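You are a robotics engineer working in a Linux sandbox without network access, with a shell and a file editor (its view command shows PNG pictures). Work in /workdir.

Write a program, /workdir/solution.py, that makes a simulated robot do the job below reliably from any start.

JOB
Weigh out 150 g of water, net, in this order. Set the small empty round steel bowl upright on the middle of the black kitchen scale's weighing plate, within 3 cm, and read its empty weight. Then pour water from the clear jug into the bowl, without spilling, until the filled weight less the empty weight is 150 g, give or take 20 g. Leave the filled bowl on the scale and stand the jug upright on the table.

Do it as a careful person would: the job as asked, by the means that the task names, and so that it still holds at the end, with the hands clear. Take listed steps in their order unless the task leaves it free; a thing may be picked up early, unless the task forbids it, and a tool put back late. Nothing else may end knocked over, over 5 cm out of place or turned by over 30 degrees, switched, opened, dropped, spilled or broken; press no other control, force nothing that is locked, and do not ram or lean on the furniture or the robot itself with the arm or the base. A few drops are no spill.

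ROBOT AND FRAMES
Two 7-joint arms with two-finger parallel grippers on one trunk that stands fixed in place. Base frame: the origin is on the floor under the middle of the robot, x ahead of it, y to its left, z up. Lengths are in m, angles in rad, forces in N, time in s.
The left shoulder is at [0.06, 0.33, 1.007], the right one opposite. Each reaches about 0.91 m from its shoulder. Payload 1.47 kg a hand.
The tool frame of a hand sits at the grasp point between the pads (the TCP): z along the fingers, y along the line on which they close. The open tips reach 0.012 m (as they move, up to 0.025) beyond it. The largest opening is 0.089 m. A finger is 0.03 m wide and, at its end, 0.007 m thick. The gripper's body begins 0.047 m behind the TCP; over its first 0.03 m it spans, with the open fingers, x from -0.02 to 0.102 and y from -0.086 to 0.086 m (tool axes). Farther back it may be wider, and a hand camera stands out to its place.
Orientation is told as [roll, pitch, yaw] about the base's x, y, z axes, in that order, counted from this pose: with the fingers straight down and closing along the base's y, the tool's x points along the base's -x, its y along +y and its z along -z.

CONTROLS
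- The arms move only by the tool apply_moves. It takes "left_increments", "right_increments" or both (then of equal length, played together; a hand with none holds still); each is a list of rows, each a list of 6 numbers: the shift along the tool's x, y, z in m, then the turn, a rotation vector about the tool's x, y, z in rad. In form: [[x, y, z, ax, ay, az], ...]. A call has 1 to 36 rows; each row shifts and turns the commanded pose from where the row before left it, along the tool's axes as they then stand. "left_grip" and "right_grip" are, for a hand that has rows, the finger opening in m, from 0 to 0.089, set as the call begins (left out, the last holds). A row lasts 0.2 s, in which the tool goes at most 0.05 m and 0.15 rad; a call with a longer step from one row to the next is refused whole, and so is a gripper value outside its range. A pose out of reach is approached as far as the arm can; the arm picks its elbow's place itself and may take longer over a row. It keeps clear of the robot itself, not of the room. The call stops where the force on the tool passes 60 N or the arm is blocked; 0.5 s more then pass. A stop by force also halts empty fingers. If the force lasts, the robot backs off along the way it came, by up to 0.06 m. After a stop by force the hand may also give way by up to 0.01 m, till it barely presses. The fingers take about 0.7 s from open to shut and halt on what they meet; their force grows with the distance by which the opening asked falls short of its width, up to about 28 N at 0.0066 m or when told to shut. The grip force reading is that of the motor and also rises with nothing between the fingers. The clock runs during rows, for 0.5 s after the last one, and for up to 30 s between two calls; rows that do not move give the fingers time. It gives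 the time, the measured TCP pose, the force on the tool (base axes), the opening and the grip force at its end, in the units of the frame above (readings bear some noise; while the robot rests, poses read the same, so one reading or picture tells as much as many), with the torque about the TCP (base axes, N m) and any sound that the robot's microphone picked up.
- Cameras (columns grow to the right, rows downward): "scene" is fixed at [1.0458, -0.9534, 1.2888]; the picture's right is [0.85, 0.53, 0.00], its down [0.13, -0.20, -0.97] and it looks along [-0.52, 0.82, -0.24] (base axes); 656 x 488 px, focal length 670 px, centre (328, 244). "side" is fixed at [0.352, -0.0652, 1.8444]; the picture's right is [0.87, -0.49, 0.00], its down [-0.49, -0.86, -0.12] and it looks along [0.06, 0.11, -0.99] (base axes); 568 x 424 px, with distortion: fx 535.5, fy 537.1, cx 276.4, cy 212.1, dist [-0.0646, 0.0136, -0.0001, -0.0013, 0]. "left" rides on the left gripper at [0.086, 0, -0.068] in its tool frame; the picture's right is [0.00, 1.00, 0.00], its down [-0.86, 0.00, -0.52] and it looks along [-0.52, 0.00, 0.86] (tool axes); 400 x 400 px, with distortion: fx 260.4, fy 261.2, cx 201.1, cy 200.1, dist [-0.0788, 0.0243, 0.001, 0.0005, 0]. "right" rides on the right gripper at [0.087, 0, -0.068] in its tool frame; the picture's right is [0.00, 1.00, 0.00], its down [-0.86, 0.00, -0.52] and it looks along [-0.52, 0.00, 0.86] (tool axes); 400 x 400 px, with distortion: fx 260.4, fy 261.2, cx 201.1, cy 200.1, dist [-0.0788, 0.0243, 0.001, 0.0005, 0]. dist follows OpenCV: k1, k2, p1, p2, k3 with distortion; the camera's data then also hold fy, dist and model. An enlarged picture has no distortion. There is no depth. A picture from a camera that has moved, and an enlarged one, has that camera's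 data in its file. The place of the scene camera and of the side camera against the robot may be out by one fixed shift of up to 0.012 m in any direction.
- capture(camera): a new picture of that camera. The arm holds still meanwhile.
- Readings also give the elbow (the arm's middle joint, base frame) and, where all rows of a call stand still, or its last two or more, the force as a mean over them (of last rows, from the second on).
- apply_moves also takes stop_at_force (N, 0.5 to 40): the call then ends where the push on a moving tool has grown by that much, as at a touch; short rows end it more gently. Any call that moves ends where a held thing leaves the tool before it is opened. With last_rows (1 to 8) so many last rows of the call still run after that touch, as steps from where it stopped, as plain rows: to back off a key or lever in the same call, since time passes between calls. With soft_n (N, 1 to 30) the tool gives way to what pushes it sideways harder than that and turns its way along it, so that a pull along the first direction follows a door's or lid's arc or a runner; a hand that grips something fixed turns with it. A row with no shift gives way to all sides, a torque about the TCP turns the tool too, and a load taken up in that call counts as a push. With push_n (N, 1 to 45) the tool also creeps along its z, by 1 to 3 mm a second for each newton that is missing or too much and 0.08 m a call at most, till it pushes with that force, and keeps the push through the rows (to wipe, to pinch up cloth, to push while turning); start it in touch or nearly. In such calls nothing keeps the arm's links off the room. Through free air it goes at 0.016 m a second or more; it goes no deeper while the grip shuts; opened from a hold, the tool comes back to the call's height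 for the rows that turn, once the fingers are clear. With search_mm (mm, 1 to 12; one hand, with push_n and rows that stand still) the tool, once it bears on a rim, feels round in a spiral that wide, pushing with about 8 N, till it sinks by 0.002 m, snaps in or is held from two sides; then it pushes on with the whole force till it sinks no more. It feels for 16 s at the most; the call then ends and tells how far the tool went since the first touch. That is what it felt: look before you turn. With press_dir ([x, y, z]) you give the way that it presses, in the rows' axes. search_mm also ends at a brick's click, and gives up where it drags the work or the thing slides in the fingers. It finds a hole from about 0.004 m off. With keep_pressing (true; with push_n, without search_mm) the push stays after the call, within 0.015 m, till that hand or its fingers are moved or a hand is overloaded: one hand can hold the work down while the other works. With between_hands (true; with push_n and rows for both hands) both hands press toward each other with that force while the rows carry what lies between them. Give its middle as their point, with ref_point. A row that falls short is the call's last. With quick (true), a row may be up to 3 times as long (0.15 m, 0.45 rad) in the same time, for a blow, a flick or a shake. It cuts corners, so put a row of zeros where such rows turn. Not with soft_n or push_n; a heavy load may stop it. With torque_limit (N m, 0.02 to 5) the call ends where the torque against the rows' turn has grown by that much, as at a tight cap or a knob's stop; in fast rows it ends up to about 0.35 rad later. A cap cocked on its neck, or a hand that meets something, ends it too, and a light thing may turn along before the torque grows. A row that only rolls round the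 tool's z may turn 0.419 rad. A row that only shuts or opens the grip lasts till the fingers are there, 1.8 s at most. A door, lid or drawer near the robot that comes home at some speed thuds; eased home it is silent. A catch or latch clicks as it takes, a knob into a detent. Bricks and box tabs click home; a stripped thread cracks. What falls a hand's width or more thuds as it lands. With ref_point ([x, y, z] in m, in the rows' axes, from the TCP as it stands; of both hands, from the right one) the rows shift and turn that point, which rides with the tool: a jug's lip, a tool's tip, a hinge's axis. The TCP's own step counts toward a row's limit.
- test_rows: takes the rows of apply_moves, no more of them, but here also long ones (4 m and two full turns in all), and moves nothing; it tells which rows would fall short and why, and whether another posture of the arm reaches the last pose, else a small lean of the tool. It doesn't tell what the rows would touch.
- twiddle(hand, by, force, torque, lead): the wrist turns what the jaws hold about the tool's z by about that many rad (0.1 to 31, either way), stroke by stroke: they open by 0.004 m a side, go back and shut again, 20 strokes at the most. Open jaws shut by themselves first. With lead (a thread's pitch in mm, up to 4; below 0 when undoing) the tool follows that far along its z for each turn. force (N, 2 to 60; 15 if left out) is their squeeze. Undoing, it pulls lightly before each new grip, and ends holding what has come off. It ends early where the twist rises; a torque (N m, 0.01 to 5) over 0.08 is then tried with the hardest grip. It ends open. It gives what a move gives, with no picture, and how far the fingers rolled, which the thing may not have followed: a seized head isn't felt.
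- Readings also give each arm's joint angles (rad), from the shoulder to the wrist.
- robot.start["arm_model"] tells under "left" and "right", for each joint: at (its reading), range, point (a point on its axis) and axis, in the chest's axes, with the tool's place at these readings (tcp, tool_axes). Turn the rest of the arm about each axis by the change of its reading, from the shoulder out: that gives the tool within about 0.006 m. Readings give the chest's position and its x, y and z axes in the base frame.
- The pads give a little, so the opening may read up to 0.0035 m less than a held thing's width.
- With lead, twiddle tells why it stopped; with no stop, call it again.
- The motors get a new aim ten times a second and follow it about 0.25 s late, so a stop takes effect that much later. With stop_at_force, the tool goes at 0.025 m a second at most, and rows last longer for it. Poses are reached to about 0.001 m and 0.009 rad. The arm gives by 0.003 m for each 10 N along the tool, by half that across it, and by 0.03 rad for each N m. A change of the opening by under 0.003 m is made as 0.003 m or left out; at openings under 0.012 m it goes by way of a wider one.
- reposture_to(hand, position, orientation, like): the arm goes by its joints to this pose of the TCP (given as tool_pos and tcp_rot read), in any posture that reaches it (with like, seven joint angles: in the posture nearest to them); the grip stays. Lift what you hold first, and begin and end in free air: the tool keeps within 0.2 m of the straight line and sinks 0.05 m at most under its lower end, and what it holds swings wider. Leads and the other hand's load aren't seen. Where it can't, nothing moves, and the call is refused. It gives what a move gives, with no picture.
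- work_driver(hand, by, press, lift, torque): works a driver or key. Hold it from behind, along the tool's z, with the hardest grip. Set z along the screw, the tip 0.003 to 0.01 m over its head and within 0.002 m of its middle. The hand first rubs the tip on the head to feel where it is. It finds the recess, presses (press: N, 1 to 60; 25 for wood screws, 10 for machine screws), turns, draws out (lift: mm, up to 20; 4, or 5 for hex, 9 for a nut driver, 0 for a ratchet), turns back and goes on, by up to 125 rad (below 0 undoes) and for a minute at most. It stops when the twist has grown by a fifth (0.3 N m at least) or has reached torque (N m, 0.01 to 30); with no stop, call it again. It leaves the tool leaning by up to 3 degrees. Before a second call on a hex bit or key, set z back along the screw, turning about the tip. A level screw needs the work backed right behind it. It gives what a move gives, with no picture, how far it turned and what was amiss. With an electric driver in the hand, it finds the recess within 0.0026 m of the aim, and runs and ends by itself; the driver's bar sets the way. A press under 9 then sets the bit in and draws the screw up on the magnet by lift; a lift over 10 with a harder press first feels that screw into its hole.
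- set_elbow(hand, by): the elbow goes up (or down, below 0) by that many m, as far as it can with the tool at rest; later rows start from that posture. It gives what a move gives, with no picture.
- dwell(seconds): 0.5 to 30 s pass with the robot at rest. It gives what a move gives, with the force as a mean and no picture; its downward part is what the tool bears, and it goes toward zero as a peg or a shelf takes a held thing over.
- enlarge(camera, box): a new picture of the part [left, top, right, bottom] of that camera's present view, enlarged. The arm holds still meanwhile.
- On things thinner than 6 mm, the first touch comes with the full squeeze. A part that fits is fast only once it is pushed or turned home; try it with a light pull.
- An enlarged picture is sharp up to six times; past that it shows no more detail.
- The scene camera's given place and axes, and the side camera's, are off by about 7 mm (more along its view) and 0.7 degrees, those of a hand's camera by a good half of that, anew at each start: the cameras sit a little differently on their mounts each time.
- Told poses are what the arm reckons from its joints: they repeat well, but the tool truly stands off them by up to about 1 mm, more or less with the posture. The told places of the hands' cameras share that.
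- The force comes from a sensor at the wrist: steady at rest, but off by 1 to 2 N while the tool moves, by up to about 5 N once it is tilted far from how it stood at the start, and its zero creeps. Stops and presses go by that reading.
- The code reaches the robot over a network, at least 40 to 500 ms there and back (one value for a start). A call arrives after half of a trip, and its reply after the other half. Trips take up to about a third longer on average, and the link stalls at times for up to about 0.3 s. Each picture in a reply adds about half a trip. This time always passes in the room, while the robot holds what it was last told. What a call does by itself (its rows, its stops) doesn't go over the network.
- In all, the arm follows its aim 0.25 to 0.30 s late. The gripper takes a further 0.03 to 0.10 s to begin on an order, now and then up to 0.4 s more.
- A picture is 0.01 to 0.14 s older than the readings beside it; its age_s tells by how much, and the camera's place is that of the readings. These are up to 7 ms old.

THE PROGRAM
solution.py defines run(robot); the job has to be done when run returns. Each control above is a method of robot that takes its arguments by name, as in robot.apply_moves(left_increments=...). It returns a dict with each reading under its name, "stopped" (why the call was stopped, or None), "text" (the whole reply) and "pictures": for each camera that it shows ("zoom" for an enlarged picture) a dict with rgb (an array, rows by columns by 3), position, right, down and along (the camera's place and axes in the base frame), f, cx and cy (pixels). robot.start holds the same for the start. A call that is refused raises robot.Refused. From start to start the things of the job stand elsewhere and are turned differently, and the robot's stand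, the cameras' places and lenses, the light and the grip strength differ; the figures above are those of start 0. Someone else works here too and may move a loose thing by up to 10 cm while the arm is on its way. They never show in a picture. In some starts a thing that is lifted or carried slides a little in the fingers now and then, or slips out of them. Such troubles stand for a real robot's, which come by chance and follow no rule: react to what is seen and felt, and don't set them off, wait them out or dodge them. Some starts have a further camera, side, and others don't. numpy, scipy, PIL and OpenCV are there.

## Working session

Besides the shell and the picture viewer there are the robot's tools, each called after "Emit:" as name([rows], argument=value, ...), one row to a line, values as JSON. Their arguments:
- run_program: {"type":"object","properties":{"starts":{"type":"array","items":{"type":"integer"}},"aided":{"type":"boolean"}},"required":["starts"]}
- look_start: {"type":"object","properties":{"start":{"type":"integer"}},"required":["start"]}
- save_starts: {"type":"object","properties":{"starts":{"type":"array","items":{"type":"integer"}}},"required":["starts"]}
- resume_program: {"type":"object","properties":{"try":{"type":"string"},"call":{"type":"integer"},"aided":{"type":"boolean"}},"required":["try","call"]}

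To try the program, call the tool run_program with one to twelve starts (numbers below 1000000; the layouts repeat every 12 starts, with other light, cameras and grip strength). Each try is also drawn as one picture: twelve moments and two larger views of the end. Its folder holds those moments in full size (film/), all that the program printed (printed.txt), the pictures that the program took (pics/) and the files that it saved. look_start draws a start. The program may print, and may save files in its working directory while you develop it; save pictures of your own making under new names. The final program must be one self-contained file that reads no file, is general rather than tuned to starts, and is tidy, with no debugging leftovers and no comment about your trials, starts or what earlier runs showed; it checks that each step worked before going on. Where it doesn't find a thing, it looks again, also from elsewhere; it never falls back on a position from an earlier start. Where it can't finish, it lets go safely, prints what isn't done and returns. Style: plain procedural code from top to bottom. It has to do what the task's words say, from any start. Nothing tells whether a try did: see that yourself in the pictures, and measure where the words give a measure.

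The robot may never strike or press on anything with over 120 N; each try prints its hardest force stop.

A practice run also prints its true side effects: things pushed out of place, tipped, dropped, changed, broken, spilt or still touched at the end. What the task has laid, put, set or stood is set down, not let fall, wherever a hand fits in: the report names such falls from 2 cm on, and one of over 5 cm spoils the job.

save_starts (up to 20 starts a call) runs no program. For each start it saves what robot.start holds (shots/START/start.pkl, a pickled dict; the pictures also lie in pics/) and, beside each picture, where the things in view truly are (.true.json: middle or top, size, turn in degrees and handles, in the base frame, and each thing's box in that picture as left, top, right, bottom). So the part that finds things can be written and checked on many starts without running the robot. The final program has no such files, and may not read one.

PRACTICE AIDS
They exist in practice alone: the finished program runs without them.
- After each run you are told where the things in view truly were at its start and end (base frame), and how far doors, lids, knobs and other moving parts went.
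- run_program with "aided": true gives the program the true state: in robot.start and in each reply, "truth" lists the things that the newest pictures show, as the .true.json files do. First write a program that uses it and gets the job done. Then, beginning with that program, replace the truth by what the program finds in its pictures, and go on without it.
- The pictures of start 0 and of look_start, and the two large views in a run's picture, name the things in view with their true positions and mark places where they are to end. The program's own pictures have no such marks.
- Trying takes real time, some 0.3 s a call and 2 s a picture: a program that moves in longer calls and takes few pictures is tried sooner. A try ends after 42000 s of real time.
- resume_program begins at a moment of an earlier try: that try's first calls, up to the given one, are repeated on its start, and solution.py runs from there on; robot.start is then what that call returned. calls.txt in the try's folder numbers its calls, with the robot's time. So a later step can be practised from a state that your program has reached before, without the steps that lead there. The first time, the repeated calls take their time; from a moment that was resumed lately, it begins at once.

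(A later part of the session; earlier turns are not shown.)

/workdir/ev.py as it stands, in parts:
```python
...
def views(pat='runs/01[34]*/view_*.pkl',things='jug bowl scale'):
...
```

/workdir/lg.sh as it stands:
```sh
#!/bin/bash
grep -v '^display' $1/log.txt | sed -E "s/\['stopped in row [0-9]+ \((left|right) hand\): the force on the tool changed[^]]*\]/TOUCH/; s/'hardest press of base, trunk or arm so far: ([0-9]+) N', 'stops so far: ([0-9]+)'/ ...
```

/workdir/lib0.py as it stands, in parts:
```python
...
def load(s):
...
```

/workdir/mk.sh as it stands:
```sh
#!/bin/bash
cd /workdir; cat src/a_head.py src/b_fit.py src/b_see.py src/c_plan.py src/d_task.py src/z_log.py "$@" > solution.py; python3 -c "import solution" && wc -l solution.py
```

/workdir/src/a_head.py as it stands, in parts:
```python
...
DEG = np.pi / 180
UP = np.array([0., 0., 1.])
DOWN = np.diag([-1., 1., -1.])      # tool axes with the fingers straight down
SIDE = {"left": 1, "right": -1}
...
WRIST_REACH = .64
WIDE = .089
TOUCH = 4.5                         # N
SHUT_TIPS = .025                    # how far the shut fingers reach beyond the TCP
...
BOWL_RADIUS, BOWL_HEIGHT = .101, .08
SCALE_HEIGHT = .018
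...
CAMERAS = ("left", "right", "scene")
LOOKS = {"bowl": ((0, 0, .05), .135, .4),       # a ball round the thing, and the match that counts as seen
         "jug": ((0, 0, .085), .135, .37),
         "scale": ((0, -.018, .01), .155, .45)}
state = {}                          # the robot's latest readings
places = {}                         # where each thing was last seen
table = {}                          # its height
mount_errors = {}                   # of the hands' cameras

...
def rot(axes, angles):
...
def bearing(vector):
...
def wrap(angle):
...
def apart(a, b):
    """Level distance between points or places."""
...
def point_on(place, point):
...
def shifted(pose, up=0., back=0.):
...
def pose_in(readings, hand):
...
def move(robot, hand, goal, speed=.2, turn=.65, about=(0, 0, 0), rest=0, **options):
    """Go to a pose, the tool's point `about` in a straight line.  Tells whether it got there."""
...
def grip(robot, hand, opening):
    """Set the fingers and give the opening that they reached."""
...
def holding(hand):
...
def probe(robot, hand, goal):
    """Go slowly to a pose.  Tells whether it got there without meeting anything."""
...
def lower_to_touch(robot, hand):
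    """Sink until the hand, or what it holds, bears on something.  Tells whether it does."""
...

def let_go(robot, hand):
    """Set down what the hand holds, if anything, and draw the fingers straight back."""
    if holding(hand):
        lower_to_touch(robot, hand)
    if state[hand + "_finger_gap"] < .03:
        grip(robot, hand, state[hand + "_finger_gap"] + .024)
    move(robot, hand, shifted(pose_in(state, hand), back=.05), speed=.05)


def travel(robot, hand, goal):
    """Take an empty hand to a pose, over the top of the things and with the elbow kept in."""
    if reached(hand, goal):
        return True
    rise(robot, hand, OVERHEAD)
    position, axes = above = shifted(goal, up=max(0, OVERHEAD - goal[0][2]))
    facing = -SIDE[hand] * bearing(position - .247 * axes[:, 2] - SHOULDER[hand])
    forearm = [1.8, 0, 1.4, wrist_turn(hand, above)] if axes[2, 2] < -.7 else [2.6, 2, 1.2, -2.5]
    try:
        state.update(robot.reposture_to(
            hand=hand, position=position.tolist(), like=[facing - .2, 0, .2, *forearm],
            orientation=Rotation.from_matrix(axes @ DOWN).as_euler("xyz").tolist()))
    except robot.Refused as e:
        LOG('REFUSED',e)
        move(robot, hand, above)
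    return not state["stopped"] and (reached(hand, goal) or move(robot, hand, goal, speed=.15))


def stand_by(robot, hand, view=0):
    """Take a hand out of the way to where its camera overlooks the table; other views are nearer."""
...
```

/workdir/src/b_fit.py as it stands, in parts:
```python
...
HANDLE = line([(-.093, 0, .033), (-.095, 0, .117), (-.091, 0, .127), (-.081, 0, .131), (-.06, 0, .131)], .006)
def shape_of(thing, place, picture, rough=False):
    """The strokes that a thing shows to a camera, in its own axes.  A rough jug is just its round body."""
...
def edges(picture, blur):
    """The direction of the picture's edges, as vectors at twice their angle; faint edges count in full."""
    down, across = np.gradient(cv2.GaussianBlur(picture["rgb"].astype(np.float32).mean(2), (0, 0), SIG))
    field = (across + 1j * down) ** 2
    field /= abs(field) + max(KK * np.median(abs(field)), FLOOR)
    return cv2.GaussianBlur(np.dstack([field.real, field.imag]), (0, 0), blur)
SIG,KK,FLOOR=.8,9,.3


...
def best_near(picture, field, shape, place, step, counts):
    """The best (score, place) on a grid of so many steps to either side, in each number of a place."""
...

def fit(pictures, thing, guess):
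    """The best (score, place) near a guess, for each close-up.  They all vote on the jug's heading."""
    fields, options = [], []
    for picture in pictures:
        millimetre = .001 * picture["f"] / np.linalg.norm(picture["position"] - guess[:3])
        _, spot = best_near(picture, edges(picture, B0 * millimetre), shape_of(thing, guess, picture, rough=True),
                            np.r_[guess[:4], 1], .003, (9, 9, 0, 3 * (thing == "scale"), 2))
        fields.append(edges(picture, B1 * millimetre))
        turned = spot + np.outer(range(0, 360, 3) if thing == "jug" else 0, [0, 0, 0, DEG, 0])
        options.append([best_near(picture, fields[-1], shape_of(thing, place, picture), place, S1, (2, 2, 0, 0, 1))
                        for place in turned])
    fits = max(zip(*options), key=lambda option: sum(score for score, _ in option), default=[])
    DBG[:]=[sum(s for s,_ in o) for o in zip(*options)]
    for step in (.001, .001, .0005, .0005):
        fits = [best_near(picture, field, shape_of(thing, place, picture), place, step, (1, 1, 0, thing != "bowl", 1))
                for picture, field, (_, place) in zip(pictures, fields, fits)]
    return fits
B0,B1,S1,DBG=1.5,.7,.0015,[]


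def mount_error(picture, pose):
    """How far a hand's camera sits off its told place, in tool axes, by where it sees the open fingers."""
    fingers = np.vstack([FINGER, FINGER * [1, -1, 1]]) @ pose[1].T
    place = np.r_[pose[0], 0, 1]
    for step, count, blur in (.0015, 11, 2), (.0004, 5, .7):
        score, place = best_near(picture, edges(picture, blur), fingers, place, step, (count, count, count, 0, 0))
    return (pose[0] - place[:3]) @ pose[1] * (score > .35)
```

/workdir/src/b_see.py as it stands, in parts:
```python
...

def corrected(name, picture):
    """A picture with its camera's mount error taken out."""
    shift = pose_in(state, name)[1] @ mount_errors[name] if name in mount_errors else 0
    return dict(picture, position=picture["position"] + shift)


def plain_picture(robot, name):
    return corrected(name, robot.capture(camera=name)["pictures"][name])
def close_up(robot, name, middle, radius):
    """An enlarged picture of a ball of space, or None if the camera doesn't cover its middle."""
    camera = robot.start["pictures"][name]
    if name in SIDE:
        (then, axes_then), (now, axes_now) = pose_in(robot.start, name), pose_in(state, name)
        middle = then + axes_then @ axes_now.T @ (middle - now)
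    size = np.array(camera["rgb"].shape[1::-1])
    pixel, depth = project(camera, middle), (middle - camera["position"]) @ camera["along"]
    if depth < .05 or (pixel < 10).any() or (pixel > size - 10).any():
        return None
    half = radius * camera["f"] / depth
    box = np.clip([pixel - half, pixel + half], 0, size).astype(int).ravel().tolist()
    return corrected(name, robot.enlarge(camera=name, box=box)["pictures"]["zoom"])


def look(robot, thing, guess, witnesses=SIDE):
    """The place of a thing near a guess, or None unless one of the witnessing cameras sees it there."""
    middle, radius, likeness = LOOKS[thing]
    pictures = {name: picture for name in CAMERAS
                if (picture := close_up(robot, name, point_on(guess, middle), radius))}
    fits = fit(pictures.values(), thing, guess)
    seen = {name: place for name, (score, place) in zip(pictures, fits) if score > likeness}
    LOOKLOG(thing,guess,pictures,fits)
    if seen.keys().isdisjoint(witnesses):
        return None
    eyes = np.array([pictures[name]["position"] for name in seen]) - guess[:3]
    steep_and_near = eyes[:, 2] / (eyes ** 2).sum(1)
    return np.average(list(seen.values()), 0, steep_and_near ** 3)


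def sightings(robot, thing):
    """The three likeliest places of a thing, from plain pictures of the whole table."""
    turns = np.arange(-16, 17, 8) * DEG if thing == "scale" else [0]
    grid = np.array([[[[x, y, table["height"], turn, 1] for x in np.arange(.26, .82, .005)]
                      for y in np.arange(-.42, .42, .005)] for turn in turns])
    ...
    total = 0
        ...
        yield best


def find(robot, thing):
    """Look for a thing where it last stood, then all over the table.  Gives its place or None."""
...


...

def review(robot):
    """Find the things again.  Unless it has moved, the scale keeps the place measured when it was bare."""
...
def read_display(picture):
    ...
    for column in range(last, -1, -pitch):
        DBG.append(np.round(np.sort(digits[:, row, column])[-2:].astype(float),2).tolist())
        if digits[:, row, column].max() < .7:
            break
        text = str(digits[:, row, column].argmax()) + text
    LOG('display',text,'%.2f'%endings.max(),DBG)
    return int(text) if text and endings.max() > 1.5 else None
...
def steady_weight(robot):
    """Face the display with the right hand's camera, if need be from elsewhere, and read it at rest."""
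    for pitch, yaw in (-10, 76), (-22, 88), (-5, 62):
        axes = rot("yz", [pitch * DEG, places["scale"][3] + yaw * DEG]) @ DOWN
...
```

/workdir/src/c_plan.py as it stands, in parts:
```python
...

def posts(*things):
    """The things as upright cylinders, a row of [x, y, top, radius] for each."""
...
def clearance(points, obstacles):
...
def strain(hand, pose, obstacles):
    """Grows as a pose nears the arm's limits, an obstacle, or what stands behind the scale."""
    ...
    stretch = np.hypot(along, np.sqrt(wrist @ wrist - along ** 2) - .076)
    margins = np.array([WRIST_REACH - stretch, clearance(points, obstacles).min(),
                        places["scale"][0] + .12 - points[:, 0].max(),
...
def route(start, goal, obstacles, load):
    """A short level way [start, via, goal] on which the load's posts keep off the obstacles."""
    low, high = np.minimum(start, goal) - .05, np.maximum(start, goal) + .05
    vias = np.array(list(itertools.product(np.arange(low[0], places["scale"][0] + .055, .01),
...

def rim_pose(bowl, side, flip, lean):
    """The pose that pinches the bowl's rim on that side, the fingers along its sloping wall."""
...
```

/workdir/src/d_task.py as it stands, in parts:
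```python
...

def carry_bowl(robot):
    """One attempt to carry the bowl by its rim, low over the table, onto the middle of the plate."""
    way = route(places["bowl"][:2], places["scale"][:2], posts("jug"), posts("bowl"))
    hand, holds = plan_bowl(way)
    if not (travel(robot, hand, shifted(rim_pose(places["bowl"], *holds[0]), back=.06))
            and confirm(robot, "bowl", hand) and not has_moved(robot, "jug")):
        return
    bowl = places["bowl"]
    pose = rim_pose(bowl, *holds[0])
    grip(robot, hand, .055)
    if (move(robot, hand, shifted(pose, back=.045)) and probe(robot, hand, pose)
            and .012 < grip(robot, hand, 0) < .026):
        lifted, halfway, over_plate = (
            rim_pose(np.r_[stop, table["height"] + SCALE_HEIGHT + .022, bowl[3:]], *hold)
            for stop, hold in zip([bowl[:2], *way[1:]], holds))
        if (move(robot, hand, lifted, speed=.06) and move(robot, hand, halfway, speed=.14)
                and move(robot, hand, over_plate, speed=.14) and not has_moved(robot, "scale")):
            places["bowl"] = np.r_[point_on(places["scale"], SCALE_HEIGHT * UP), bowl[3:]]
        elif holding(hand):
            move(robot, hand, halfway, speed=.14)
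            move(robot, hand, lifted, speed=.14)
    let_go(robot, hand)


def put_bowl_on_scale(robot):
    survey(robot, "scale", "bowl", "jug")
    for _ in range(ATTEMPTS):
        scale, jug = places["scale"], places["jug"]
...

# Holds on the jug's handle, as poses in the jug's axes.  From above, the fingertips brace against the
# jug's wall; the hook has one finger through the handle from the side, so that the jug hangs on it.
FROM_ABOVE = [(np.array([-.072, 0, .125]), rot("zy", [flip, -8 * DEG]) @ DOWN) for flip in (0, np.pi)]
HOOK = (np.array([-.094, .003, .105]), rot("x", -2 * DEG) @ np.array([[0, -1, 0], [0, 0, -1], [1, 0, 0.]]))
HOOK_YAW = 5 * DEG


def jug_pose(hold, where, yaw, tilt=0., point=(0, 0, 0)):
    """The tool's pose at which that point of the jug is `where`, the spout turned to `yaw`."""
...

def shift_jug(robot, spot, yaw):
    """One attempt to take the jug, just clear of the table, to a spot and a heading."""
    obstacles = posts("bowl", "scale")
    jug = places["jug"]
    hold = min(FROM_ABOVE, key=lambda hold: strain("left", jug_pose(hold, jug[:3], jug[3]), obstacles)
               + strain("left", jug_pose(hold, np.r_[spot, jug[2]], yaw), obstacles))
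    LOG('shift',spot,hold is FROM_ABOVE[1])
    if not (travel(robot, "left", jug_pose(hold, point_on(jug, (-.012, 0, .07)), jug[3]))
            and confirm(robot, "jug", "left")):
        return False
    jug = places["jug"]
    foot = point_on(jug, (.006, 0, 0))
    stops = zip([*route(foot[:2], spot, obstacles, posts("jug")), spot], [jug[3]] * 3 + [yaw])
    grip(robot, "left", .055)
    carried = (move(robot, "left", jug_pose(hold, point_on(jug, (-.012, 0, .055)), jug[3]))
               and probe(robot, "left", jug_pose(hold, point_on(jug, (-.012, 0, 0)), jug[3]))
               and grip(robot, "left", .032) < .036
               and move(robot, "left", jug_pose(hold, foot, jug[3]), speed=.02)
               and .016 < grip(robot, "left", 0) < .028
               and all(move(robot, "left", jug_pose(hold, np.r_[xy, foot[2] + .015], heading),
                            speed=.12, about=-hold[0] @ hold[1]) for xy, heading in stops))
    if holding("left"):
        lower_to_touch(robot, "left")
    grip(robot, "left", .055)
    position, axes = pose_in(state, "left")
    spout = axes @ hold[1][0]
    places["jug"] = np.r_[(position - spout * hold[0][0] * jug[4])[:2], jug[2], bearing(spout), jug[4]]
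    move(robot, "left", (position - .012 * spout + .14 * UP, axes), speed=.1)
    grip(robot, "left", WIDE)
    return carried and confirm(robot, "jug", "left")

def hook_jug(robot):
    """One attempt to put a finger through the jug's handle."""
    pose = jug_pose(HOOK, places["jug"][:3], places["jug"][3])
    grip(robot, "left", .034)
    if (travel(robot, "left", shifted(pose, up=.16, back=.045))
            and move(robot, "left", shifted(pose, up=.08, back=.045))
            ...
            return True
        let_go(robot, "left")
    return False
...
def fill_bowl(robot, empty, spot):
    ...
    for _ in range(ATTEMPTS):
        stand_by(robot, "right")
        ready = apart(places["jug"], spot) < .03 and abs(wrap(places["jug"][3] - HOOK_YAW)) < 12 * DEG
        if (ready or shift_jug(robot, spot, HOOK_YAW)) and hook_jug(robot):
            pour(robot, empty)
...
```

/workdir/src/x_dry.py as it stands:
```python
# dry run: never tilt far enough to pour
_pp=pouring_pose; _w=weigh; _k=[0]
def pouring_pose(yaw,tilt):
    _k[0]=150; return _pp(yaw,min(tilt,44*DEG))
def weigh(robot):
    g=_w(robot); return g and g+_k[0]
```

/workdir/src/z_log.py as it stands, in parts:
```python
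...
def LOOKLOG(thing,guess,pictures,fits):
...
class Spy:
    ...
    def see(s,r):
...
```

View /tmp/m.png

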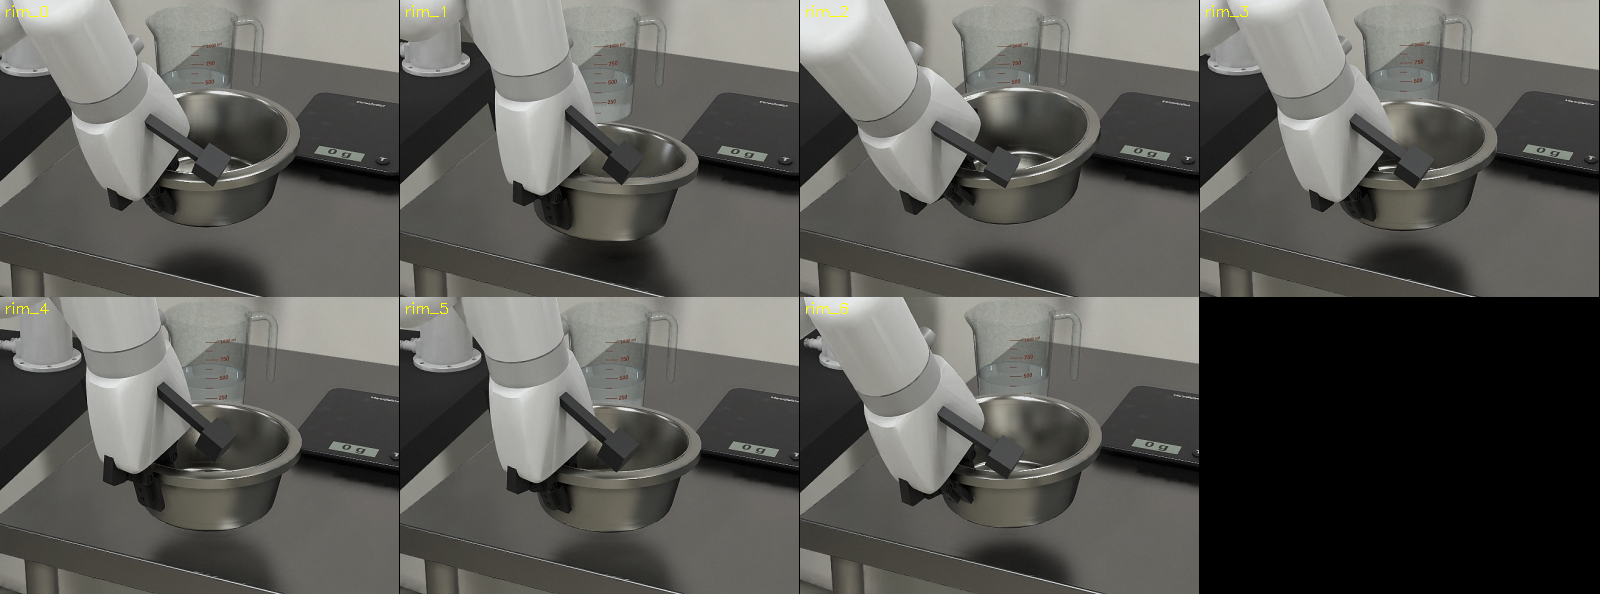

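```bash
cd /workdir
cat ev.py; cat ev2.py | head -40; ls runs/014_start12 | head -30; ./lg.sh runs/015_start11 | grep -n -B1 -A3 REFUSED | cut -c1-220
```

```text
import os; os.environ['OMP_NUM_THREADS']=os.environ['OPENBLAS_NUM_THREADS']='1'
exec(open('src/a_head.py').read()+open('src/b_fit.py').read())
import pickle,glob,sys,time
cv2.setNumThreads(1)
def draw(p,thing,P,k=1.2,col=(0,0,255)):
    im=cv2.resize(p['rgb'][...,::-1],None,fx=k,fy=k,interpolation=cv2.INTER_CUBIC)
    for a,b in (project(p,point_on(P,shape_of(thing,P,p)))+.5)*k-.5:
        a,b=a*.7+b*.3,a*.3+b*.7
        cv2.line(im,tuple((a*16).astype(int)),tuple((b*16).astype(int)),col,1,cv2.LINE_AA,4)
    return im
from lib0 import load
_M={}
def views(pat='runs/01[34]*/view_*.pkl',things='jug bowl scale'):
    for f in sorted(glob.glob(pat)):
        if f.split('_')[-2] not in things: continue
        th,c,p,T,H=pickle.load(open(f,'rb')); s=int(f.split('start')[1].split('/')[0])
        if c in SIDE:
            if (s,c) not in _M: d,_=load(s); _M[s,c]=mount_error(d['pictures'][c],pose_in(d,c))
            p['position']=p['position']+H[c][0][1]@_M[s,c]
        yield f,th,c,p,T,H
if __name__=='__main__':
    if len(sys.argv)>2: exec(sys.argv[2])
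    rng=np.random.default_rng(0); R={}
    for f,th,c,p,T,H in views(things=sys.argv[1]):
        g=T+np.r_[rng.uniform(-.01,.01,2),0,{'jug':rng.uniform(0,6),'bowl':0,'scale':rng.uniform(-.07,.07)}[th],0]
        t=time.time(); (s,P),=fit([p],th,g); t=time.time()-t
        D=np.roll(DBG,-np.argmax(DBG)); m=D[0]-D[7:-6].max() if th=='jug' else 0
        a=rng.uniform(0,7); (s2,P2),=fit([p],th,T+np.r_[np.cos(a),np.sin(a),0,0,0]*rng.uniform(.045,.1))
        if apart(P2,P)<.005: s2=0
        near=np.linalg.norm(p['position'][2]-T[2])<.35
        R.setdefault(c+('_near' if near else ''),[]).append((f[5:-4].replace('view_',''),apart(P,T)*1000,wrap(P[3]-T[3])/DEG,P[4],s,m,s2,t))
    for c,r in R.items():
        A=np.array([x[1:] for x in r]); bad=(A[:,0]>(25 if c=='scene' else 10))|(abs(A[:,1])>5)
        print(c,len(r),'bad',bad.sum(),'err med %.1f max %.1f'%(np.median(A[~bad,0]),A[~bad,0].max()),'size %.3f+-%.3f'%(A[~bad,2].mean(),A[~bad,2].std()),'score',np.sort(A[~bad,3])[np.minimum([0,1,2,(~bad).sum()//2],(~bad).sum()-1)].round(2),'margin',np.sort(A[~bad,4])[np.minimum([0,1,2,(~bad).sum()//2],(~bad).sum()-1)].round(2),'false',np.sort(A[:,5])[np.maximum([len(r)//2,-3,-2,-1],-len(r))].round(2),'t %.2f'%A[:,6].mean())
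        if c!='scene':
            for i in np.nonzero(bad)[0]: print('    ',r[i][0],A[i,:5].round(2).tolist())
from ev import *
import ev
exec(open('src/b_see.py').read())
from vis import STARTS,true
L=[]
def LOG(*a): L.append(a[-1])
def plain_picture(robot,name): return robot[name]
D=[(f,*pickle.load(open(f,'rb'))) for f in sorted(glob.glob('runs/01[34]*/survey.pkl'))]
for s in STARTS: d,T=load(s); D.append((s,d['pictures'],true(T)))
table['height']=.82
for f,P,T in D[int(sys.argv[1])::2]:
    places.clear(); out=''
    for th in ('scale','bowl','jug'):
        L.clear(); t=time.time(); S=list(sightings(P,th)); places[th]=T[th]
        out+=f" | {th} "+' '.join('%3.0f:%.2f'%(apart(g,T[th])*1000,l) for g,l in zip(S[:2],L))+' %.1fs'%(time.time()-t)
    print(str(f)[-22:].replace('/survey.pkl',''),out,flush=True)
calls.txt
film
film.png
log.txt
pics
printed.txt
solution.py
survey.pkl
view_01_bowl_left.pkl
view_02_bowl_right.pkl
view_03_bowl_scene.pkl
view_04_jug_left.pkl
view_05_jug_right.pkl
view_06_jug_scene.pkl
view_07_scale_left.pkl
view_08_scale_right.pkl
view_09_scale_scene.pkl
view_10_bowl_right.pkl
view_11_bowl_right.pkl
view_12_jug_left.pkl
view_13_jug_left.pkl
75-bowl off .005122925203503595
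76:REFUSED it found no way there; nothing moved
77-r 156.8 [.623,-.016,1.127] F [.4,.1,-.6] gap .0888 q [.3,.8,.6,.4,-.3,1.8,2.3] e-.23 5s ['right hand out of reach,approached as far as the arm can: row 14 (row 14: the arm is stre'] 
78-R 161.4 [.36,-.381,1.211] F [.1,.9,-.5] gap .0888 q [-.7,-.6,.0,1.9,.5,1.8,1.6] e-.26 3s 
79-shift [ .47906702 -.06 ] True
--
103-l 213.4 [.386,-.063,.924] F [-1.9,3.4,-.8] gap .034 q [.4,.2,.1,2.5,2.1,1.4,-2.8] e0.28 5s 
104:REFUSED it found no way there; nothing moved
105-r 217.1 [.622,-.014,1.126] F [.3,.4,-.1] gap .0888 q [.3,.9,.6,.4,-.3,1.8,2.3] e-.22 4s ['right hand out of reach,approached as far as the arm can: row 14 (row 14: the arm is stre'] 
106-look 29 bowl [.647,.295] r .48 [-2,5] y0 s1.01 | s .34 [-12,27] y0 s1.06
107-l 222.7 [.387,-.063,.925] F [-1.5,3.2,-.6] gap .0104 q [.4,.2,.1,2.5,2.1,1.4,-2.8] e0.28 2s 
```

```bash
cd /workdir && cat > ev3.py <<'E'
from ev import *
def fit2(pictures, thing, guess):
    fields, options = [], []
    for picture in pictures:
        millimetre = .001 * picture["f"] / np.linalg.norm(picture["position"] - guess[:3])
        _, spot = best_near(picture, edges(picture, B0 * millimetre), shape_of(thing, guess, picture, rough=True),
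                            np.r_[guess[:4], 1], .003, (9, 9, 0, 3 * (thing == "scale"), 2))
        fields.append(edges(picture, B1 * millimetre))
        turned = spot + np.outer(range(0, 360, 3) if thing == "jug" else 0, [0, 0, 0, DEG, 0])
        options.append([best_near(picture, fields[-1], shape_of(thing, place, picture), place, S1, (2, 2, 0, 0, 1))
                        for place in turned])
    fits = max(zip(*options), key=lambda option: sum(score for score, _ in option), default=[])
    for step, span in SEQ:
        fits = [best_near(picture, field, shape_of(thing, place, picture), place, step, (span, span, 0, thing != "bowl", 1))
                for picture, field, (_, place) in zip(pictures, fields, fits)]
    return fits
V=[(f[5:-4],c,p,T) for f,th,c,p,T,H in views(things='scale')]
for f in sorted(glob.glob('runs/015*/look_*_scale.pkl')):
    th,g,P,F,T=pickle.load(open(f,'rb'))
    if apart(g,T)<.015 and int(f.split('look_')[1][:2])<34: V+=[(f[5:-4],c,p,T) for c,p in P.items()]
V=[v for v in V if v[1]==sys.argv[1]]
for SEQ,B0 in [([(.001,1),(.001,1),(.0005,1),(.0005,1)],1.5),([(.0015,12),(.001,1),(.0005,1),(.0005,1)],1.5),([(.001,1),(.001,1),(.0005,1),(.0005,1)],2.5)]:
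    rng=np.random.default_rng(0); bad=[]; sc=[]; t=time.time()
    for f,c,p,T in V:
        for k in range(3):
            g=T+np.r_[rng.uniform(-.012,.012,2),0,rng.uniform(-.07,.07),0]
            (s,P),=fit2([p],'scale',g); e=apart(P,T)*1000
            if e>(8 if c=='left' else 18): bad.append((f,round(e),round(float(s),2)))
            else: sc.append(s)
    print(SEQ,B0,len(V)*3,'bad',len(bad),bad,np.sort(sc)[:12].round(2),'%.2fs'%((time.time()-t)/len(V)/3),flush=True)
E
(python3 ev3.py left > /tmp/l.txt &  python3 ev3.py right > /tmp/r.txt; wait); cat /tmp/l.txt /tmp/r.txt | cut -c1-1500
```

```text
[(0.001, 1), (0.001, 1), (0.0005, 1), (0.0005, 1)] 1.5 162 bad 11 [('013_start11/view_11_scale_left', 45, 0.27), ('013_start11/view_11_scale_left', 23, 0.16), ('013_start11/view_11_scale_left', 18, 0.15), ('013_start4/view_11_scale_left', 22, 0.3), ('013_start4/view_11_scale_left', 33, 0.29), ('013_start4/view_11_scale_left', 22, 0.3), ('015_start0/look_04_scale', 14, 0.51), ('015_start0/look_04_scale', 14, 0.51), ('015_start0/look_22_scale', 15, 0.24), ('015_start0/look_22_scale', 15, 0.24), ('015_start39/look_33_scale', 23, 0.24)] [0.25 0.26 0.26 0.3  0.31 0.31 0.31 0.31 0.32 0.34 0.34 0.34] 0.57s
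[(0.0015, 12), (0.001, 1), (0.0005, 1), (0.0005, 1)] 1.5 162 bad 8 [('013_start11/view_11_scale_left', 45, 0.27), ('013_start11/view_11_scale_left', 35, 0.16), ('013_start11/view_11_scale_left', 28, 0.17), ('013_start4/view_11_scale_left', 22, 0.3), ('013_start4/view_11_scale_left', 33, 0.29), ('013_start4/view_11_scale_left', 22, 0.3), ('015_start0/look_22_scale', 15, 0.24), ('015_start0/look_22_scale', 15, 0.24)] [0.25 0.26 0.26 0.26 0.31 0.31 0.31 0.31 0.31 0.32 0.34 0.34] 0.86s
[(0.001, 1), (0.001, 1), (0.0005, 1), (0.0005, 1)] 2.5 162 bad 13 [('013_start11/view_11_scale_left', 45, 0.27), ('013_start11/view_11_scale_left', 23, 0.16), ('013_start11/view_11_scale_left', 18, 0.15), ('013_start4/view_11_scale_left', 30, 0.29), ('013_start4/view_11_scale_left', 33, 0.29), ('013_start4/view_11_scale_left', 29, 0.28), ('015_start0/look_01_scale', 13, 0.52), ('015_start0/look_04_scale', 14, 0.51), ('015_start0/look_04_scale', 14, 0.51), ('015_start0/look_22_scale', 12, 0.24), ('015_start0/look_22_scale', 12, 0.24), ('015_start39/look_33_scale', 23, 0.24), ('015_start39/look_33_scale', 23, 0.24)] [0.25 0.27 0.28 0.28 0.28 0.28 0.28 0.29 0.34 0.34 0.34 0.35] 0.61s
[(0.001, 1), (0.001, 1), (0.0005, 1), (0.0005, 1)] 1.5 162 bad 0 [] [0.36 0.36 0.36 0.36 0.36 0.36 0.36 0.36 0.37 0.39 0.41 0.41] 0.53s
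[(0.0015, 12), (0.001, 1), (0.0005, 1), (0.0005, 1)] 1.5 162 bad 0 [] [0.36 0.36 0.36 0.36 0.36 0.36 0.36 0.36 0.37 0.41 0.41 0.41] 0.86s
[(0.001, 1), (0.001, 1), (0.0005, 1), (0.0005, 1)] 2.5 162 bad 3 [('013_start11/view_12_scale_right', 20, 0.42), ('013_start11/view_12_scale_right', 20, 0.42), ('013_start11/view_12_scale_right', 24, 0.42)] [0.36 0.36 0.36 0.36 0.36 0.36 0.36 0.36 0.37 0.41 0.41 0.41] 0.63s
```

```bash
cd /workdir && cp -r src src_v2 && python3 - <<'E'
import re
def sub(f,a,b,n=1):
    s=open(f).read(); assert s.count(a)>=1,(f,a); open(f,'w').write(s.replace(a,b) if n==0 else s.replace(a,b,n))
def between(f,a,b,new):
    s=open(f).read(); i=s.index(a); j=s.index(b,i) if b else len(s); open(f,'w').write(s[:i]+new+s[j:])
f='src/b_fit.py'
sub(f,'(0, 0), SIG))','(0, 0), .8))'); sub(f,'max(KK * np.median(abs(field)), FLOOR)','max(9 * np.median(abs(field)), .3)')
sub(f,'SIG,KK,FLOOR=.8,9,.3\n',''); sub(f,'B0,B1,S1,DBG=1.5,.7,.0015,[]\n','')
between(f,'def fit(','def mount_error','''def fit(pictures, thing, guess):
    """The best (score, place) near a guess, for each close-up.  They all vote on the jug's heading."""
    fields, options = [], []
    for picture in pictures:
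        millimetre = .001 * picture["f"] / np.linalg.norm(picture["position"] - guess[:3])
        _, spot = best_near(picture, edges(picture, 1.5 * millimetre), shape_of(thing, guess, picture, rough=True),
                            np.r_[guess[:4], 1], .003, (9, 9, 0, 3 * (thing == "scale"), 2))
        fields.append(edges(picture, .7 * millimetre))
        turned = spot + np.outer(range(0, 360, 3) if thing == "jug" else 0, [0, 0, 0, DEG, 0])
        options.append([best_near(picture, fields[-1], shape_of(thing, place, picture), place, .0015, (2, 2, 0, 0, 1))
                        for place in turned])
    fits = max(zip(*options), key=lambda option: sum(score for score, _ in option), default=[])
    for step, span in (.0015, 12 if thing == "scale" else 1), (.001, 1), (.0005, 1), (.0005, 1):
        counts = span, span, 0, thing != "bowl", 1
        fits = [best_near(picture, field, shape_of(thing, place, picture), place, step, counts)
                for picture, field, (_, place) in zip(pictures, fields, fits)]
    return fits


''')
f='src/b_see.py'
between(f,'def corrected','def plain_picture','''def corrected(name, picture):
    """A picture with its camera's mount error taken out."""
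    axes = pose_in(state, name)[1] if name in SIDE else np.eye(3)
    return dict(picture, position=picture["position"] + axes @ mount_errors[name])


''')
between(f,'def look(','def sightings','''def look(robot, thing, guess):
    """Where each camera sees a thing near a guess, if it does.  The nearest and steepest view comes first."""
    middle, radius, likeness = LOOKS[thing]
    pictures = {name: picture for name in CAMERAS
                if (picture := close_up(robot, name, point_on(guess, middle), radius))}
    eyes = [picture["position"] - guess[:3] for picture in pictures.values()]
    fits = fit(pictures.values(), thing, guess)
    LOOKLOG(thing,guess,pictures,fits)
    views = sorted(zip([eye @ eye / eye[2] for eye in eyes], pictures, fits))
    return {name: place for _, name, (score, place) in views if score > likeness}


def best_of(seen):
    return next(iter(seen.values()))


''')
between(f,'def find(','def review','''def find(robot, thing, witnesses):
    """Look for a thing where it last stood, then all over the table, till one of these cameras sees it."""
    for guess in itertools.chain([places[thing]] if thing in places else [], sightings(robot, thing)):
        seen = look(robot, thing, guess)
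        if seen and apart(best_of(seen), guess) > .02:
            seen = look(robot, thing, best_of(seen))
        if seen.keys() & witnesses:
            return seen
    return {}


def has_moved(robot, thing):
    seen = find(robot, thing, CAMERAS)
    return min((apart(place, places[thing]) for place in seen.values()), default=0) > .018


def confirm(robot, thing, hand):
    """Let a hand's camera tell exactly where a thing stands.  False if it is no longer about there."""
    place = look(robot, thing, places[thing]).get(hand)
    there = (place is not None and apart(place, places[thing]) < .025
             and abs(wrap(place[3] - places[thing][3])) < 15 * DEG)
    if there:
        places[thing] = place
    return there


def survey(robot, *things):
    """Find these things with both hands out of the way, if need be from several viewpoints.

    The far scene camera is brought into line with what the hands' cameras see.
    """
    for thing in things:
        for view in range(3):
            for hand in ("right", "left"):
                stand_by(robot, hand, view)
            if seen := find(robot, thing, SIDE):
                places[thing] = place = best_of(seen)
                mount_errors["scene"] += (place - seen.get("scene", place))[:3] / 2
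                break
        else:
            raise RuntimeError(f"the {thing} is nowhere to be seen standing upright")


''')
sub(f,"    DBG=[]\n","")
sub(f,"        DBG.append(np.round(np.sort(digits[:, row, column])[-2:].astype(float),2).tolist())\n","")
sub(f,"'%.2f'%endings.max(),DBG)","'%.2f'%endings.max(),[np.round(np.sort(digits[:, row, c])[-2:].astype(float),2).tolist() for c in range(last,-1,-pitch)][:4])")
sub(f,"return None\n\n\n\n\ndef steady","return None\n\n\ndef steady")
sub(f,"(-10, 76), (-22, 88), (-5, 62)","(-15, 76), (-25, 88), (-8, 62)")
open(f,'a').write('\n\n')
f='src/a_head.py'
between(f,'def let_go','def travel','''def let_go(robot, hand, opening=AJAR):
    """Set down what the hand holds, if anything, and draw the fingers straight back."""
    if holding(hand):
        lower_to_touch(robot, hand)
    if state[hand + "_finger_gap"] < .03:
        grip(robot, hand, opening)
    move(robot, hand, shifted(pose_in(state, hand), back=.05), speed=.05)


''')
sub(f,"WIDE = .089\n","WIDE, AJAR = .089, .058             # openings of the fingers\n")
sub(f,"# of the hands' cameras","# how far each camera sits off its told place")
s=open(f).read().rstrip('\n')+'\n'; open(f,'w').write(s)
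f='src/c_plan.py'
sub(f,"margins = np.array([WRIST_REACH - stretch, clearance","margins = np.array([WRIST_REACH - stretch, stretch - .13, clearance")
between(f,'def rim_pose',None,'''def worst_strain(hand, poses, obstacles):
    """The highest strain on a way through these poses that comes from above and leaves upward."""
    ends = [shifted(poses[0], up=.14), shifted(poses[-1], up=.14)]
    return max(strain(hand, pose, obstacles) for pose in poses + ends)


def samples(stops, count):
    return np.concatenate([np.linspace(a, b, count) for a, b in itertools.pairwise(stops)])


def rim_pose(bowl, side, flip):
    """The pose that grips the bowl's wall on that side, so deep that the rolled rim lies behind the pads."""
    axes = rot("zyz", [flip, 24 * DEG, side]) @ DOWN
    return bowl[:3] + bowl[4] * rot("z", side) @ [.094, 0, .073] + .029 * axes[:, 2], axes


def plan_bowl(way):
    """The hand that suits the whole way best, and its holds on the rim at the way's points."""
    obstacles = posts("jug")
    best = (np.inf,)
    for hand, side, swing, flip in itertools.product(SIDE, range(90, 300, 10), range(-90, 91, 30), (-90, 90)):
        holds = np.array([[side + swing * share, flip] for share in (0, .5, 1)]) * DEG
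        poses = [rim_pose(np.r_[stop[:2], places["bowl"][2:]], *stop[2:]) for stop in samples(np.c_[way, holds], 4)]
        cost = worst_strain(hand, poses, obstacles) + .001 * abs(swing)
        if cost < best[0]:
            best = cost, hand, holds
    LOG('plan',best[1],np.round(best[2]/DEG)[[0,2]].tolist(),round(best[0],2),np.round(way,3).tolist())
    return best[1:]


def jug_pose(hold, where, yaw, tilt=0., point=(0, 0, 0)):
    """The tool's pose at which that point of the jug is `where`, the spout turned to `yaw`."""
    axes = rot("yz", [tilt, yaw])
    return where + places["jug"][4] * axes @ (hold[0] - point), axes @ hold[1]


def plan_jug(spot, yaw):
    """The hand, the hold and the stops [x, y, heading] that best take the jug to a spot and a heading."""
    jug, obstacles = places["jug"], posts("bowl", "scale")
    way = route(jug[:2], spot, obstacles, posts("jug")[:1] + [0, 0, 0, .02])
    best = (np.inf,)
    for hand, hold, turn, shares in itertools.product(SIDE, FROM_ABOVE, (yaw - jug[3]) % (2 * np.pi) - [0, 2 * np.pi],
                                                      itertools.combinations_with_replacement((0, .5, 1), 3)):
        stops = np.c_[[way[0], *way, spot], jug[3] + turn * np.r_[0, shares, 1]]
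        passed = [np.r_[x, y, jug[2], heading, jug[4]] for x, y, heading in samples(stops, 12)]
        handle_gap = min(clearance(point_on(place, HANDLE[0, 0]), obstacles) for place in passed)
        cost = (worst_strain(hand, [jug_pose(hold, place[:3], place[3]) for place in passed], obstacles)
                + np.exp((.015 - handle_gap) / .02) + .03 * abs(turn) + .4 * (hand == "right"))
        if cost < best[0]:
            best = cost, hand, hold, stops
    LOG('plan jug',best[1],int(best[2] is FROM_ABOVE[1]),round(best[0],2),np.round(best[3]*[1,1,1/DEG],2).tolist())
    return best[1:]
''')
sub(f,'''def posts(''','''# Holds on the jug's handle, as poses in the jug's axes.  From above, the fingertips brace against the
# jug's wall; the hook has one finger through the handle from the side, so that the jug hangs on it.
FROM_ABOVE = [(np.array([-.072, 0, .125]), rot("zy", [flip, -8 * DEG]) @ DOWN) for flip in (0, np.pi)]
HOOK = (np.array([-.094, .003, .105]), rot("x", -2 * DEG) @ np.array([[0, -1, 0], [0, 0, -1], [1, 0, 0.]]))
HOOK_YAW, HOOK_OPENING = 5 * DEG, .034


def posts(''')
sub(f,"]}\n\n\n# Holds","]}\n\n# Holds")
f='src/d_task.py'
between(f,'def carry_bowl','def put_bowl','''def carry_bowl(robot):
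    """One attempt to carry the bowl by its rim, low over the table, onto the middle of the plate."""
    way = route(places["bowl"][:2], places["scale"][:2], posts("jug"), posts("bowl"))
    hand, holds = plan_bowl(way)
    if not (travel(robot, hand, shifted(rim_pose(places["bowl"], *holds[0]), back=.09))
            and confirm(robot, "bowl", hand) and not has_moved(robot, "jug")):
        return
    bowl = places["bowl"]
    pose = rim_pose(bowl, *holds[0])
    grip(robot, hand, AJAR)
    if (move(robot, hand, shifted(pose, back=.07)) and probe(robot, hand, pose)
            and .005 < grip(robot, hand, 0) < .018):
        lifted, halfway, over_plate = (
            rim_pose(np.r_[stop, table["height"] + SCALE_HEIGHT + .02, bowl[3:]], *hold)
            for stop, hold in zip([bowl[:2], *way[1:]], holds))
        if (move(robot, hand, lifted, speed=.06) and move(robot, hand, halfway, speed=.14)
                and move(robot, hand, over_plate, speed=.14) and not has_moved(robot, "scale")):
            places["bowl"] = np.r_[point_on(places["scale"], SCALE_HEIGHT * UP), bowl[3:]]
        elif holding(hand):
            move(robot, hand, halfway, speed=.14)
            move(robot, hand, lifted, speed=.14)
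    let_go(robot, hand)


''')
sub(f,'''def put_bowl_on_scale(robot):
    survey(robot, "scale", "bowl", "jug")
''','''def put_bowl_on_scale(robot):
    """Carry the bowl over, the jug first if it crowds the plate, till the bowl is seen on the middle."""
''')
between(f,"# Holds on the jug's handle","def hook_jug",'''def shift_jug(robot, spot, yaw):
    """One attempt to take the jug, just clear of the table, to a spot and a heading."""
    hand, hold, stops = plan_jug(spot, yaw)
    if not (travel(robot, hand, jug_pose(hold, point_on(places["jug"], (-.012, 0, .07)), places["jug"][3]))
            and confirm(robot, "jug", hand)):
        return False
    jug = places["jug"]
    foot = point_on(jug, (.006, 0, 0))
    stops[(stops == stops[0]).all(1)] = *foot[:2], jug[3]
    grip(robot, hand, AJAR)
    carried = (move(robot, hand, jug_pose(hold, point_on(jug, (-.012, 0, .055)), jug[3]))
               and probe(robot, hand, jug_pose(hold, point_on(jug, (-.012, 0, 0)), jug[3]))
               and grip(robot, hand, .032) < .036
               and move(robot, hand, jug_pose(hold, foot, jug[3]), speed=.02)
               and .016 < grip(robot, hand, 0) < .028
               and all(move(robot, hand, jug_pose(hold, np.r_[x, y, foot[2] + .015], heading),
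                            speed=.12, about=-hold[0] @ hold[1]) for x, y, heading in stops))
    if holding(hand):
        lower_to_touch(robot, hand)
    grip(robot, hand, AJAR)
    position, axes = pose_in(state, hand)
    spout = axes @ hold[1][0]
    places["jug"] = np.r_[(position - spout * hold[0][0] * jug[4])[:2], jug[2], bearing(spout), jug[4]]
    move(robot, hand, (position - .012 * spout + .14 * UP, axes), speed=.1)
    grip(robot, hand, WIDE)
    return carried and confirm(robot, "jug", hand)


''')
sub(f,'''    grip(robot, "left", .034)
''','''    stand_by(robot, "right")
    grip(robot, "left", HOOK_OPENING)
''')
sub(f,'let_go(robot, "left")','let_go(robot, "left", HOOK_OPENING)',0)
sub(f,'''    places.clear()
''','''    places.clear()
    mount_errors.update({name: np.zeros(3) for name in CAMERAS})
''')
E
cat > plantest.py <<'E'
import time
exec(''.join(open('src/'+f).read() for f in ('a_head.py','b_fit.py','b_see.py','c_plan.py','d_task.py')))
from lib0 import load
def LOG(*a): print('   ',*a)
def true_place(TRUE,n):
    t=TRUE[{'bowl':'steel bowl','jug':'drinking water jug','scale':'portion scale pan'}[n]]
    if n=='bowl': return np.array([*t['centre'][:2],t['foot_top_z'][0],0,1])
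    if n=='scale': return np.array([*t['top'][:2],t['top'][2]-.018,t['yaw']*DEG,1])
    a=t['yaw']*DEG+np.pi
    return np.array([t['centre'][0]+.0125*np.cos(a),t['centre'][1]+.0125*np.sin(a),t['foot_top_z'][0],a,1])
if __name__=='__main__':
  for s in range(12):
    d,T=load(s); print(s)
    for n in ('scale','bowl','jug'): places[n]=true_place(T,n)
    table['height']=places['bowl'][2]
    spot = np.array([max(places["jug"][0], places["scale"][0] - .19), max(places["bowl"][1] - .04, min(-.06, places["scale"][1] - .16))])
    scale,jug=places['scale'],places['jug']
    if clearance(scale[:3], posts("jug")) < BOWL_RADIUS + .01:
        away = bearing(jug - scale); sp = scale[:3] + rot("z", away) @ [max(apart(jug, scale), .2), 0, 0]; y=away + np.copysign(90 * DEG, wrap(jug[3] - away))
        plan_jug(sp[:2],y); jug[:2]=sp[:2]; jug[3]=y
    t=time.time(); plan_bowl(route(places["bowl"][:2], places["scale"][:2], posts("jug"), posts("bowl"))); t1=time.time()
    places['bowl'][:3]=scale[:3]+[0,0,.018]
    plan_jug(spot,HOOK_YAW)
  print(t1-t,time.time()-t1)
E
python3 plantest.py
```

```text
0
    plan right [[210.0, -90.0], [240.0, -90.0]] 0.16 [[0.562, -0.163], [0.622, 0.097], [0.582, 0.127]]
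    plan jug left 0 0.8 [[0.36, 0.12, 167.0], [0.36, 0.12, 167.0], [0.34, 0.03, 167.0], [0.39, -0.06, 167.0], [0.39, -0.06, 5.0]]
1
    plan right [[230.0, -90.0], [230.0, -90.0]] 0.07 [[0.637, -0.142], [0.647, -0.082], [0.681, 0.15]]
    plan jug left 0 0.08 [[0.4, 0.05, 111.0], [0.4, 0.05, 111.0], [0.45, -0.02, 58.0], [0.49, -0.06, 58.0], [0.49, -0.06, 5.0]]
2
    plan right [[210.0, -90.0], [240.0, -90.0]] 0.21 [[0.429, -0.094], [0.679, -0.094], [0.629, 0.156]]
    plan jug left 1 0.16 [[0.45, 0.11, 279.0], [0.45, 0.11, 279.0], [0.4, 0.07, 279.0], [0.45, -0.06, 279.0], [0.45, -0.06, 365.0]]
3
    plan right [[230.0, -90.0], [230.0, -90.0]] 0.03 [[0.581, -0.273], [0.691, -0.013], [0.701, 0.043]]
    plan jug left 1 0.31 [[0.47, 0.05, 214.0], [0.47, 0.05, 214.0], [0.47, -0.09, 289.5], [0.51, -0.12, 289.5], [0.51, -0.12, 365.0]]
4
    plan right [[220.0, -90.0], [220.0, -90.0]] 0.02 [[0.463, -0.089], [0.613, 0.091], [0.634, 0.154]]
    plan jug left 1 0.02 [[0.41, 0.21, 350.0], [0.41, 0.21, 350.0], [0.39, 0.04, 365.0], [0.44, -0.06, 365.0], [0.44, -0.06, 365.0]]
5
    plan right [[240.0, -90.0], [240.0, -90.0]] 0.16 [[0.541, -0.253], [0.701, -0.113], [0.679, 0.041]]
    plan jug left 1 0.07 [[0.48, -0.02, 46.0], [0.48, -0.02, 46.0], [0.45, -0.08, 46.0], [0.49, -0.12, 25.5], [0.49, -0.12, 5.0]]
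6
    plan left [[190.0, -90.0], [220.0, -90.0]] 0.08 [[0.561, -0.165], [0.651, 0.215], [0.641, 0.247]]
    plan jug left 0 0.52 [[0.41, 0.28, 183.0], [0.41, 0.28, 183.0], [0.39, 0.19, 183.0], [0.45, -0.06, 94.0], [0.45, -0.06, 5.0]]
7
    plan right [[210.0, -90.0], [210.0, -90.0]] 0.01 [[0.624, -0.151], [0.634, -0.001], [0.64, 0.084]]
    plan jug left 0 0.21 [[0.4, 0.21, 171.0], [0.4, 0.21, 88.0], [0.4, -0.04, 88.0], [0.45, -0.08, 5.0], [0.45, -0.08, 5.0]]
8
    plan left [[210.0, -90.0], [240.0, -90.0]] 0.33 [[0.522, -0.128], [0.702, 0.062], [0.648, 0.18]]
    plan jug left 0 0.23 [[0.48, 0.15, 98.0], [0.48, 0.15, 98.0], [0.43, 0.13, 98.0], [0.48, -0.06, 51.5], [0.48, -0.06, 5.0]]
9
    plan right [[230.0, -90.0], [230.0, -90.0]] 0.12 [[0.411, -0.21], [0.621, -0.06], [0.59, 0.041]]
    plan jug left 0 0.54 [[0.36, 0.04, 166.0], [0.36, 0.04, 166.0], [0.35, -0.09, 5.0], [0.4, -0.12, 5.0], [0.4, -0.12, 5.0]]
10
    plan right [[220.0, -90.0], [220.0, -90.0]] 0.01 [[0.526, -0.224], [0.596, -0.044], [0.663, 0.13]]
    plan jug left 1 0.01 [[0.41, 0.22, 350.0], [0.41, 0.22, 365.0], [0.43, -0.01, 365.0], [0.47, -0.06, 365.0], [0.47, -0.06, 365.0]]
11
    plan left [[200.0, -90.0], [260.0, -90.0]] 0.64 [[0.649, -0.062], [0.693, 0.168], [0.643, 0.272]]
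    plan jug left 1 0.19 [[0.48, 0.14, 281.0], [0.48, 0.14, 281.0], [0.44, 0.11, 281.0], [0.48, -0.06, 281.0], [0.48, -0.06, 365.0]]
0.29435086250305176 0.33636975288391113
```

```bash
cd /workdir && sed -i 's/low, high = np.minimum(start, goal) - .05, /low, high = np.minimum(start, goal) - [.015, .05], /' src/c_plan.py && python3 plantest.py | grep jug | cut -c1-150 && ./mk.sh src/x_dry.py
```

```text
    plan jug left 0 0.8 [[0.36, 0.12, 167.0], [0.36, 0.12, 167.0], [0.35, 0.02, 167.0], [0.39, -0.06, 167.0], [0.39, -0.06, 5.0]]
    plan jug left 0 0.08 [[0.4, 0.05, 111.0], [0.4, 0.05, 111.0], [0.47, -0.04, 58.0], [0.49, -0.06, 58.0], [0.49, -0.06, 5.0]]
    plan jug left 1 0.16 [[0.45, 0.11, 279.0], [0.45, 0.11, 279.0], [0.43, 0.09, 279.0], [0.45, -0.06, 279.0], [0.45, -0.06, 365.0]]
    plan jug left 1 0.31 [[0.47, 0.05, 214.0], [0.47, 0.05, 214.0], [0.46, -0.09, 289.5], [0.51, -0.12, 289.5], [0.51, -0.12, 365.0]]
    plan jug left 1 0.02 [[0.41, 0.21, 350.0], [0.41, 0.21, 350.0], [0.39, 0.04, 365.0], [0.44, -0.06, 365.0], [0.44, -0.06, 365.0]]
    plan jug left 1 0.07 [[0.48, -0.02, 46.0], [0.48, -0.02, 46.0], [0.46, -0.09, 46.0], [0.49, -0.12, 25.5], [0.49, -0.12, 5.0]]
    plan jug left 0 0.52 [[0.41, 0.28, 183.0], [0.41, 0.28, 183.0], [0.39, 0.19, 183.0], [0.45, -0.06, 94.0], [0.45, -0.06, 5.0]]
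    plan jug left 0 0.21 [[0.4, 0.21, 171.0], [0.4, 0.21, 88.0], [0.4, -0.05, 88.0], [0.45, -0.08, 5.0], [0.45, -0.08, 5.0]]
    plan jug left 0 0.23 [[0.48, 0.15, 98.0], [0.48, 0.15, 98.0], [0.46, 0.14, 98.0], [0.48, -0.06, 51.5], [0.48, -0.06, 5.0]]
    plan jug left 0 0.54 [[0.36, 0.04, 166.0], [0.36, 0.04, 166.0], [0.35, -0.09, 85.5], [0.4, -0.12, 85.5], [0.4, -0.12, 5.0]]
    plan jug left 1 0.01 [[0.41, 0.22, 350.0], [0.41, 0.22, 357.5], [0.42, -0.01, 365.0], [0.47, -0.06, 365.0], [0.47, -0.06, 365.0]]
    plan jug left 1 0.19 [[0.48, 0.14, 281.0], [0.48, 0.14, 281.0], [0.46, 0.12, 281.0], [0.48, -0.06, 281.0], [0.48, -0.06, 365.0]]
856 solution.py
```

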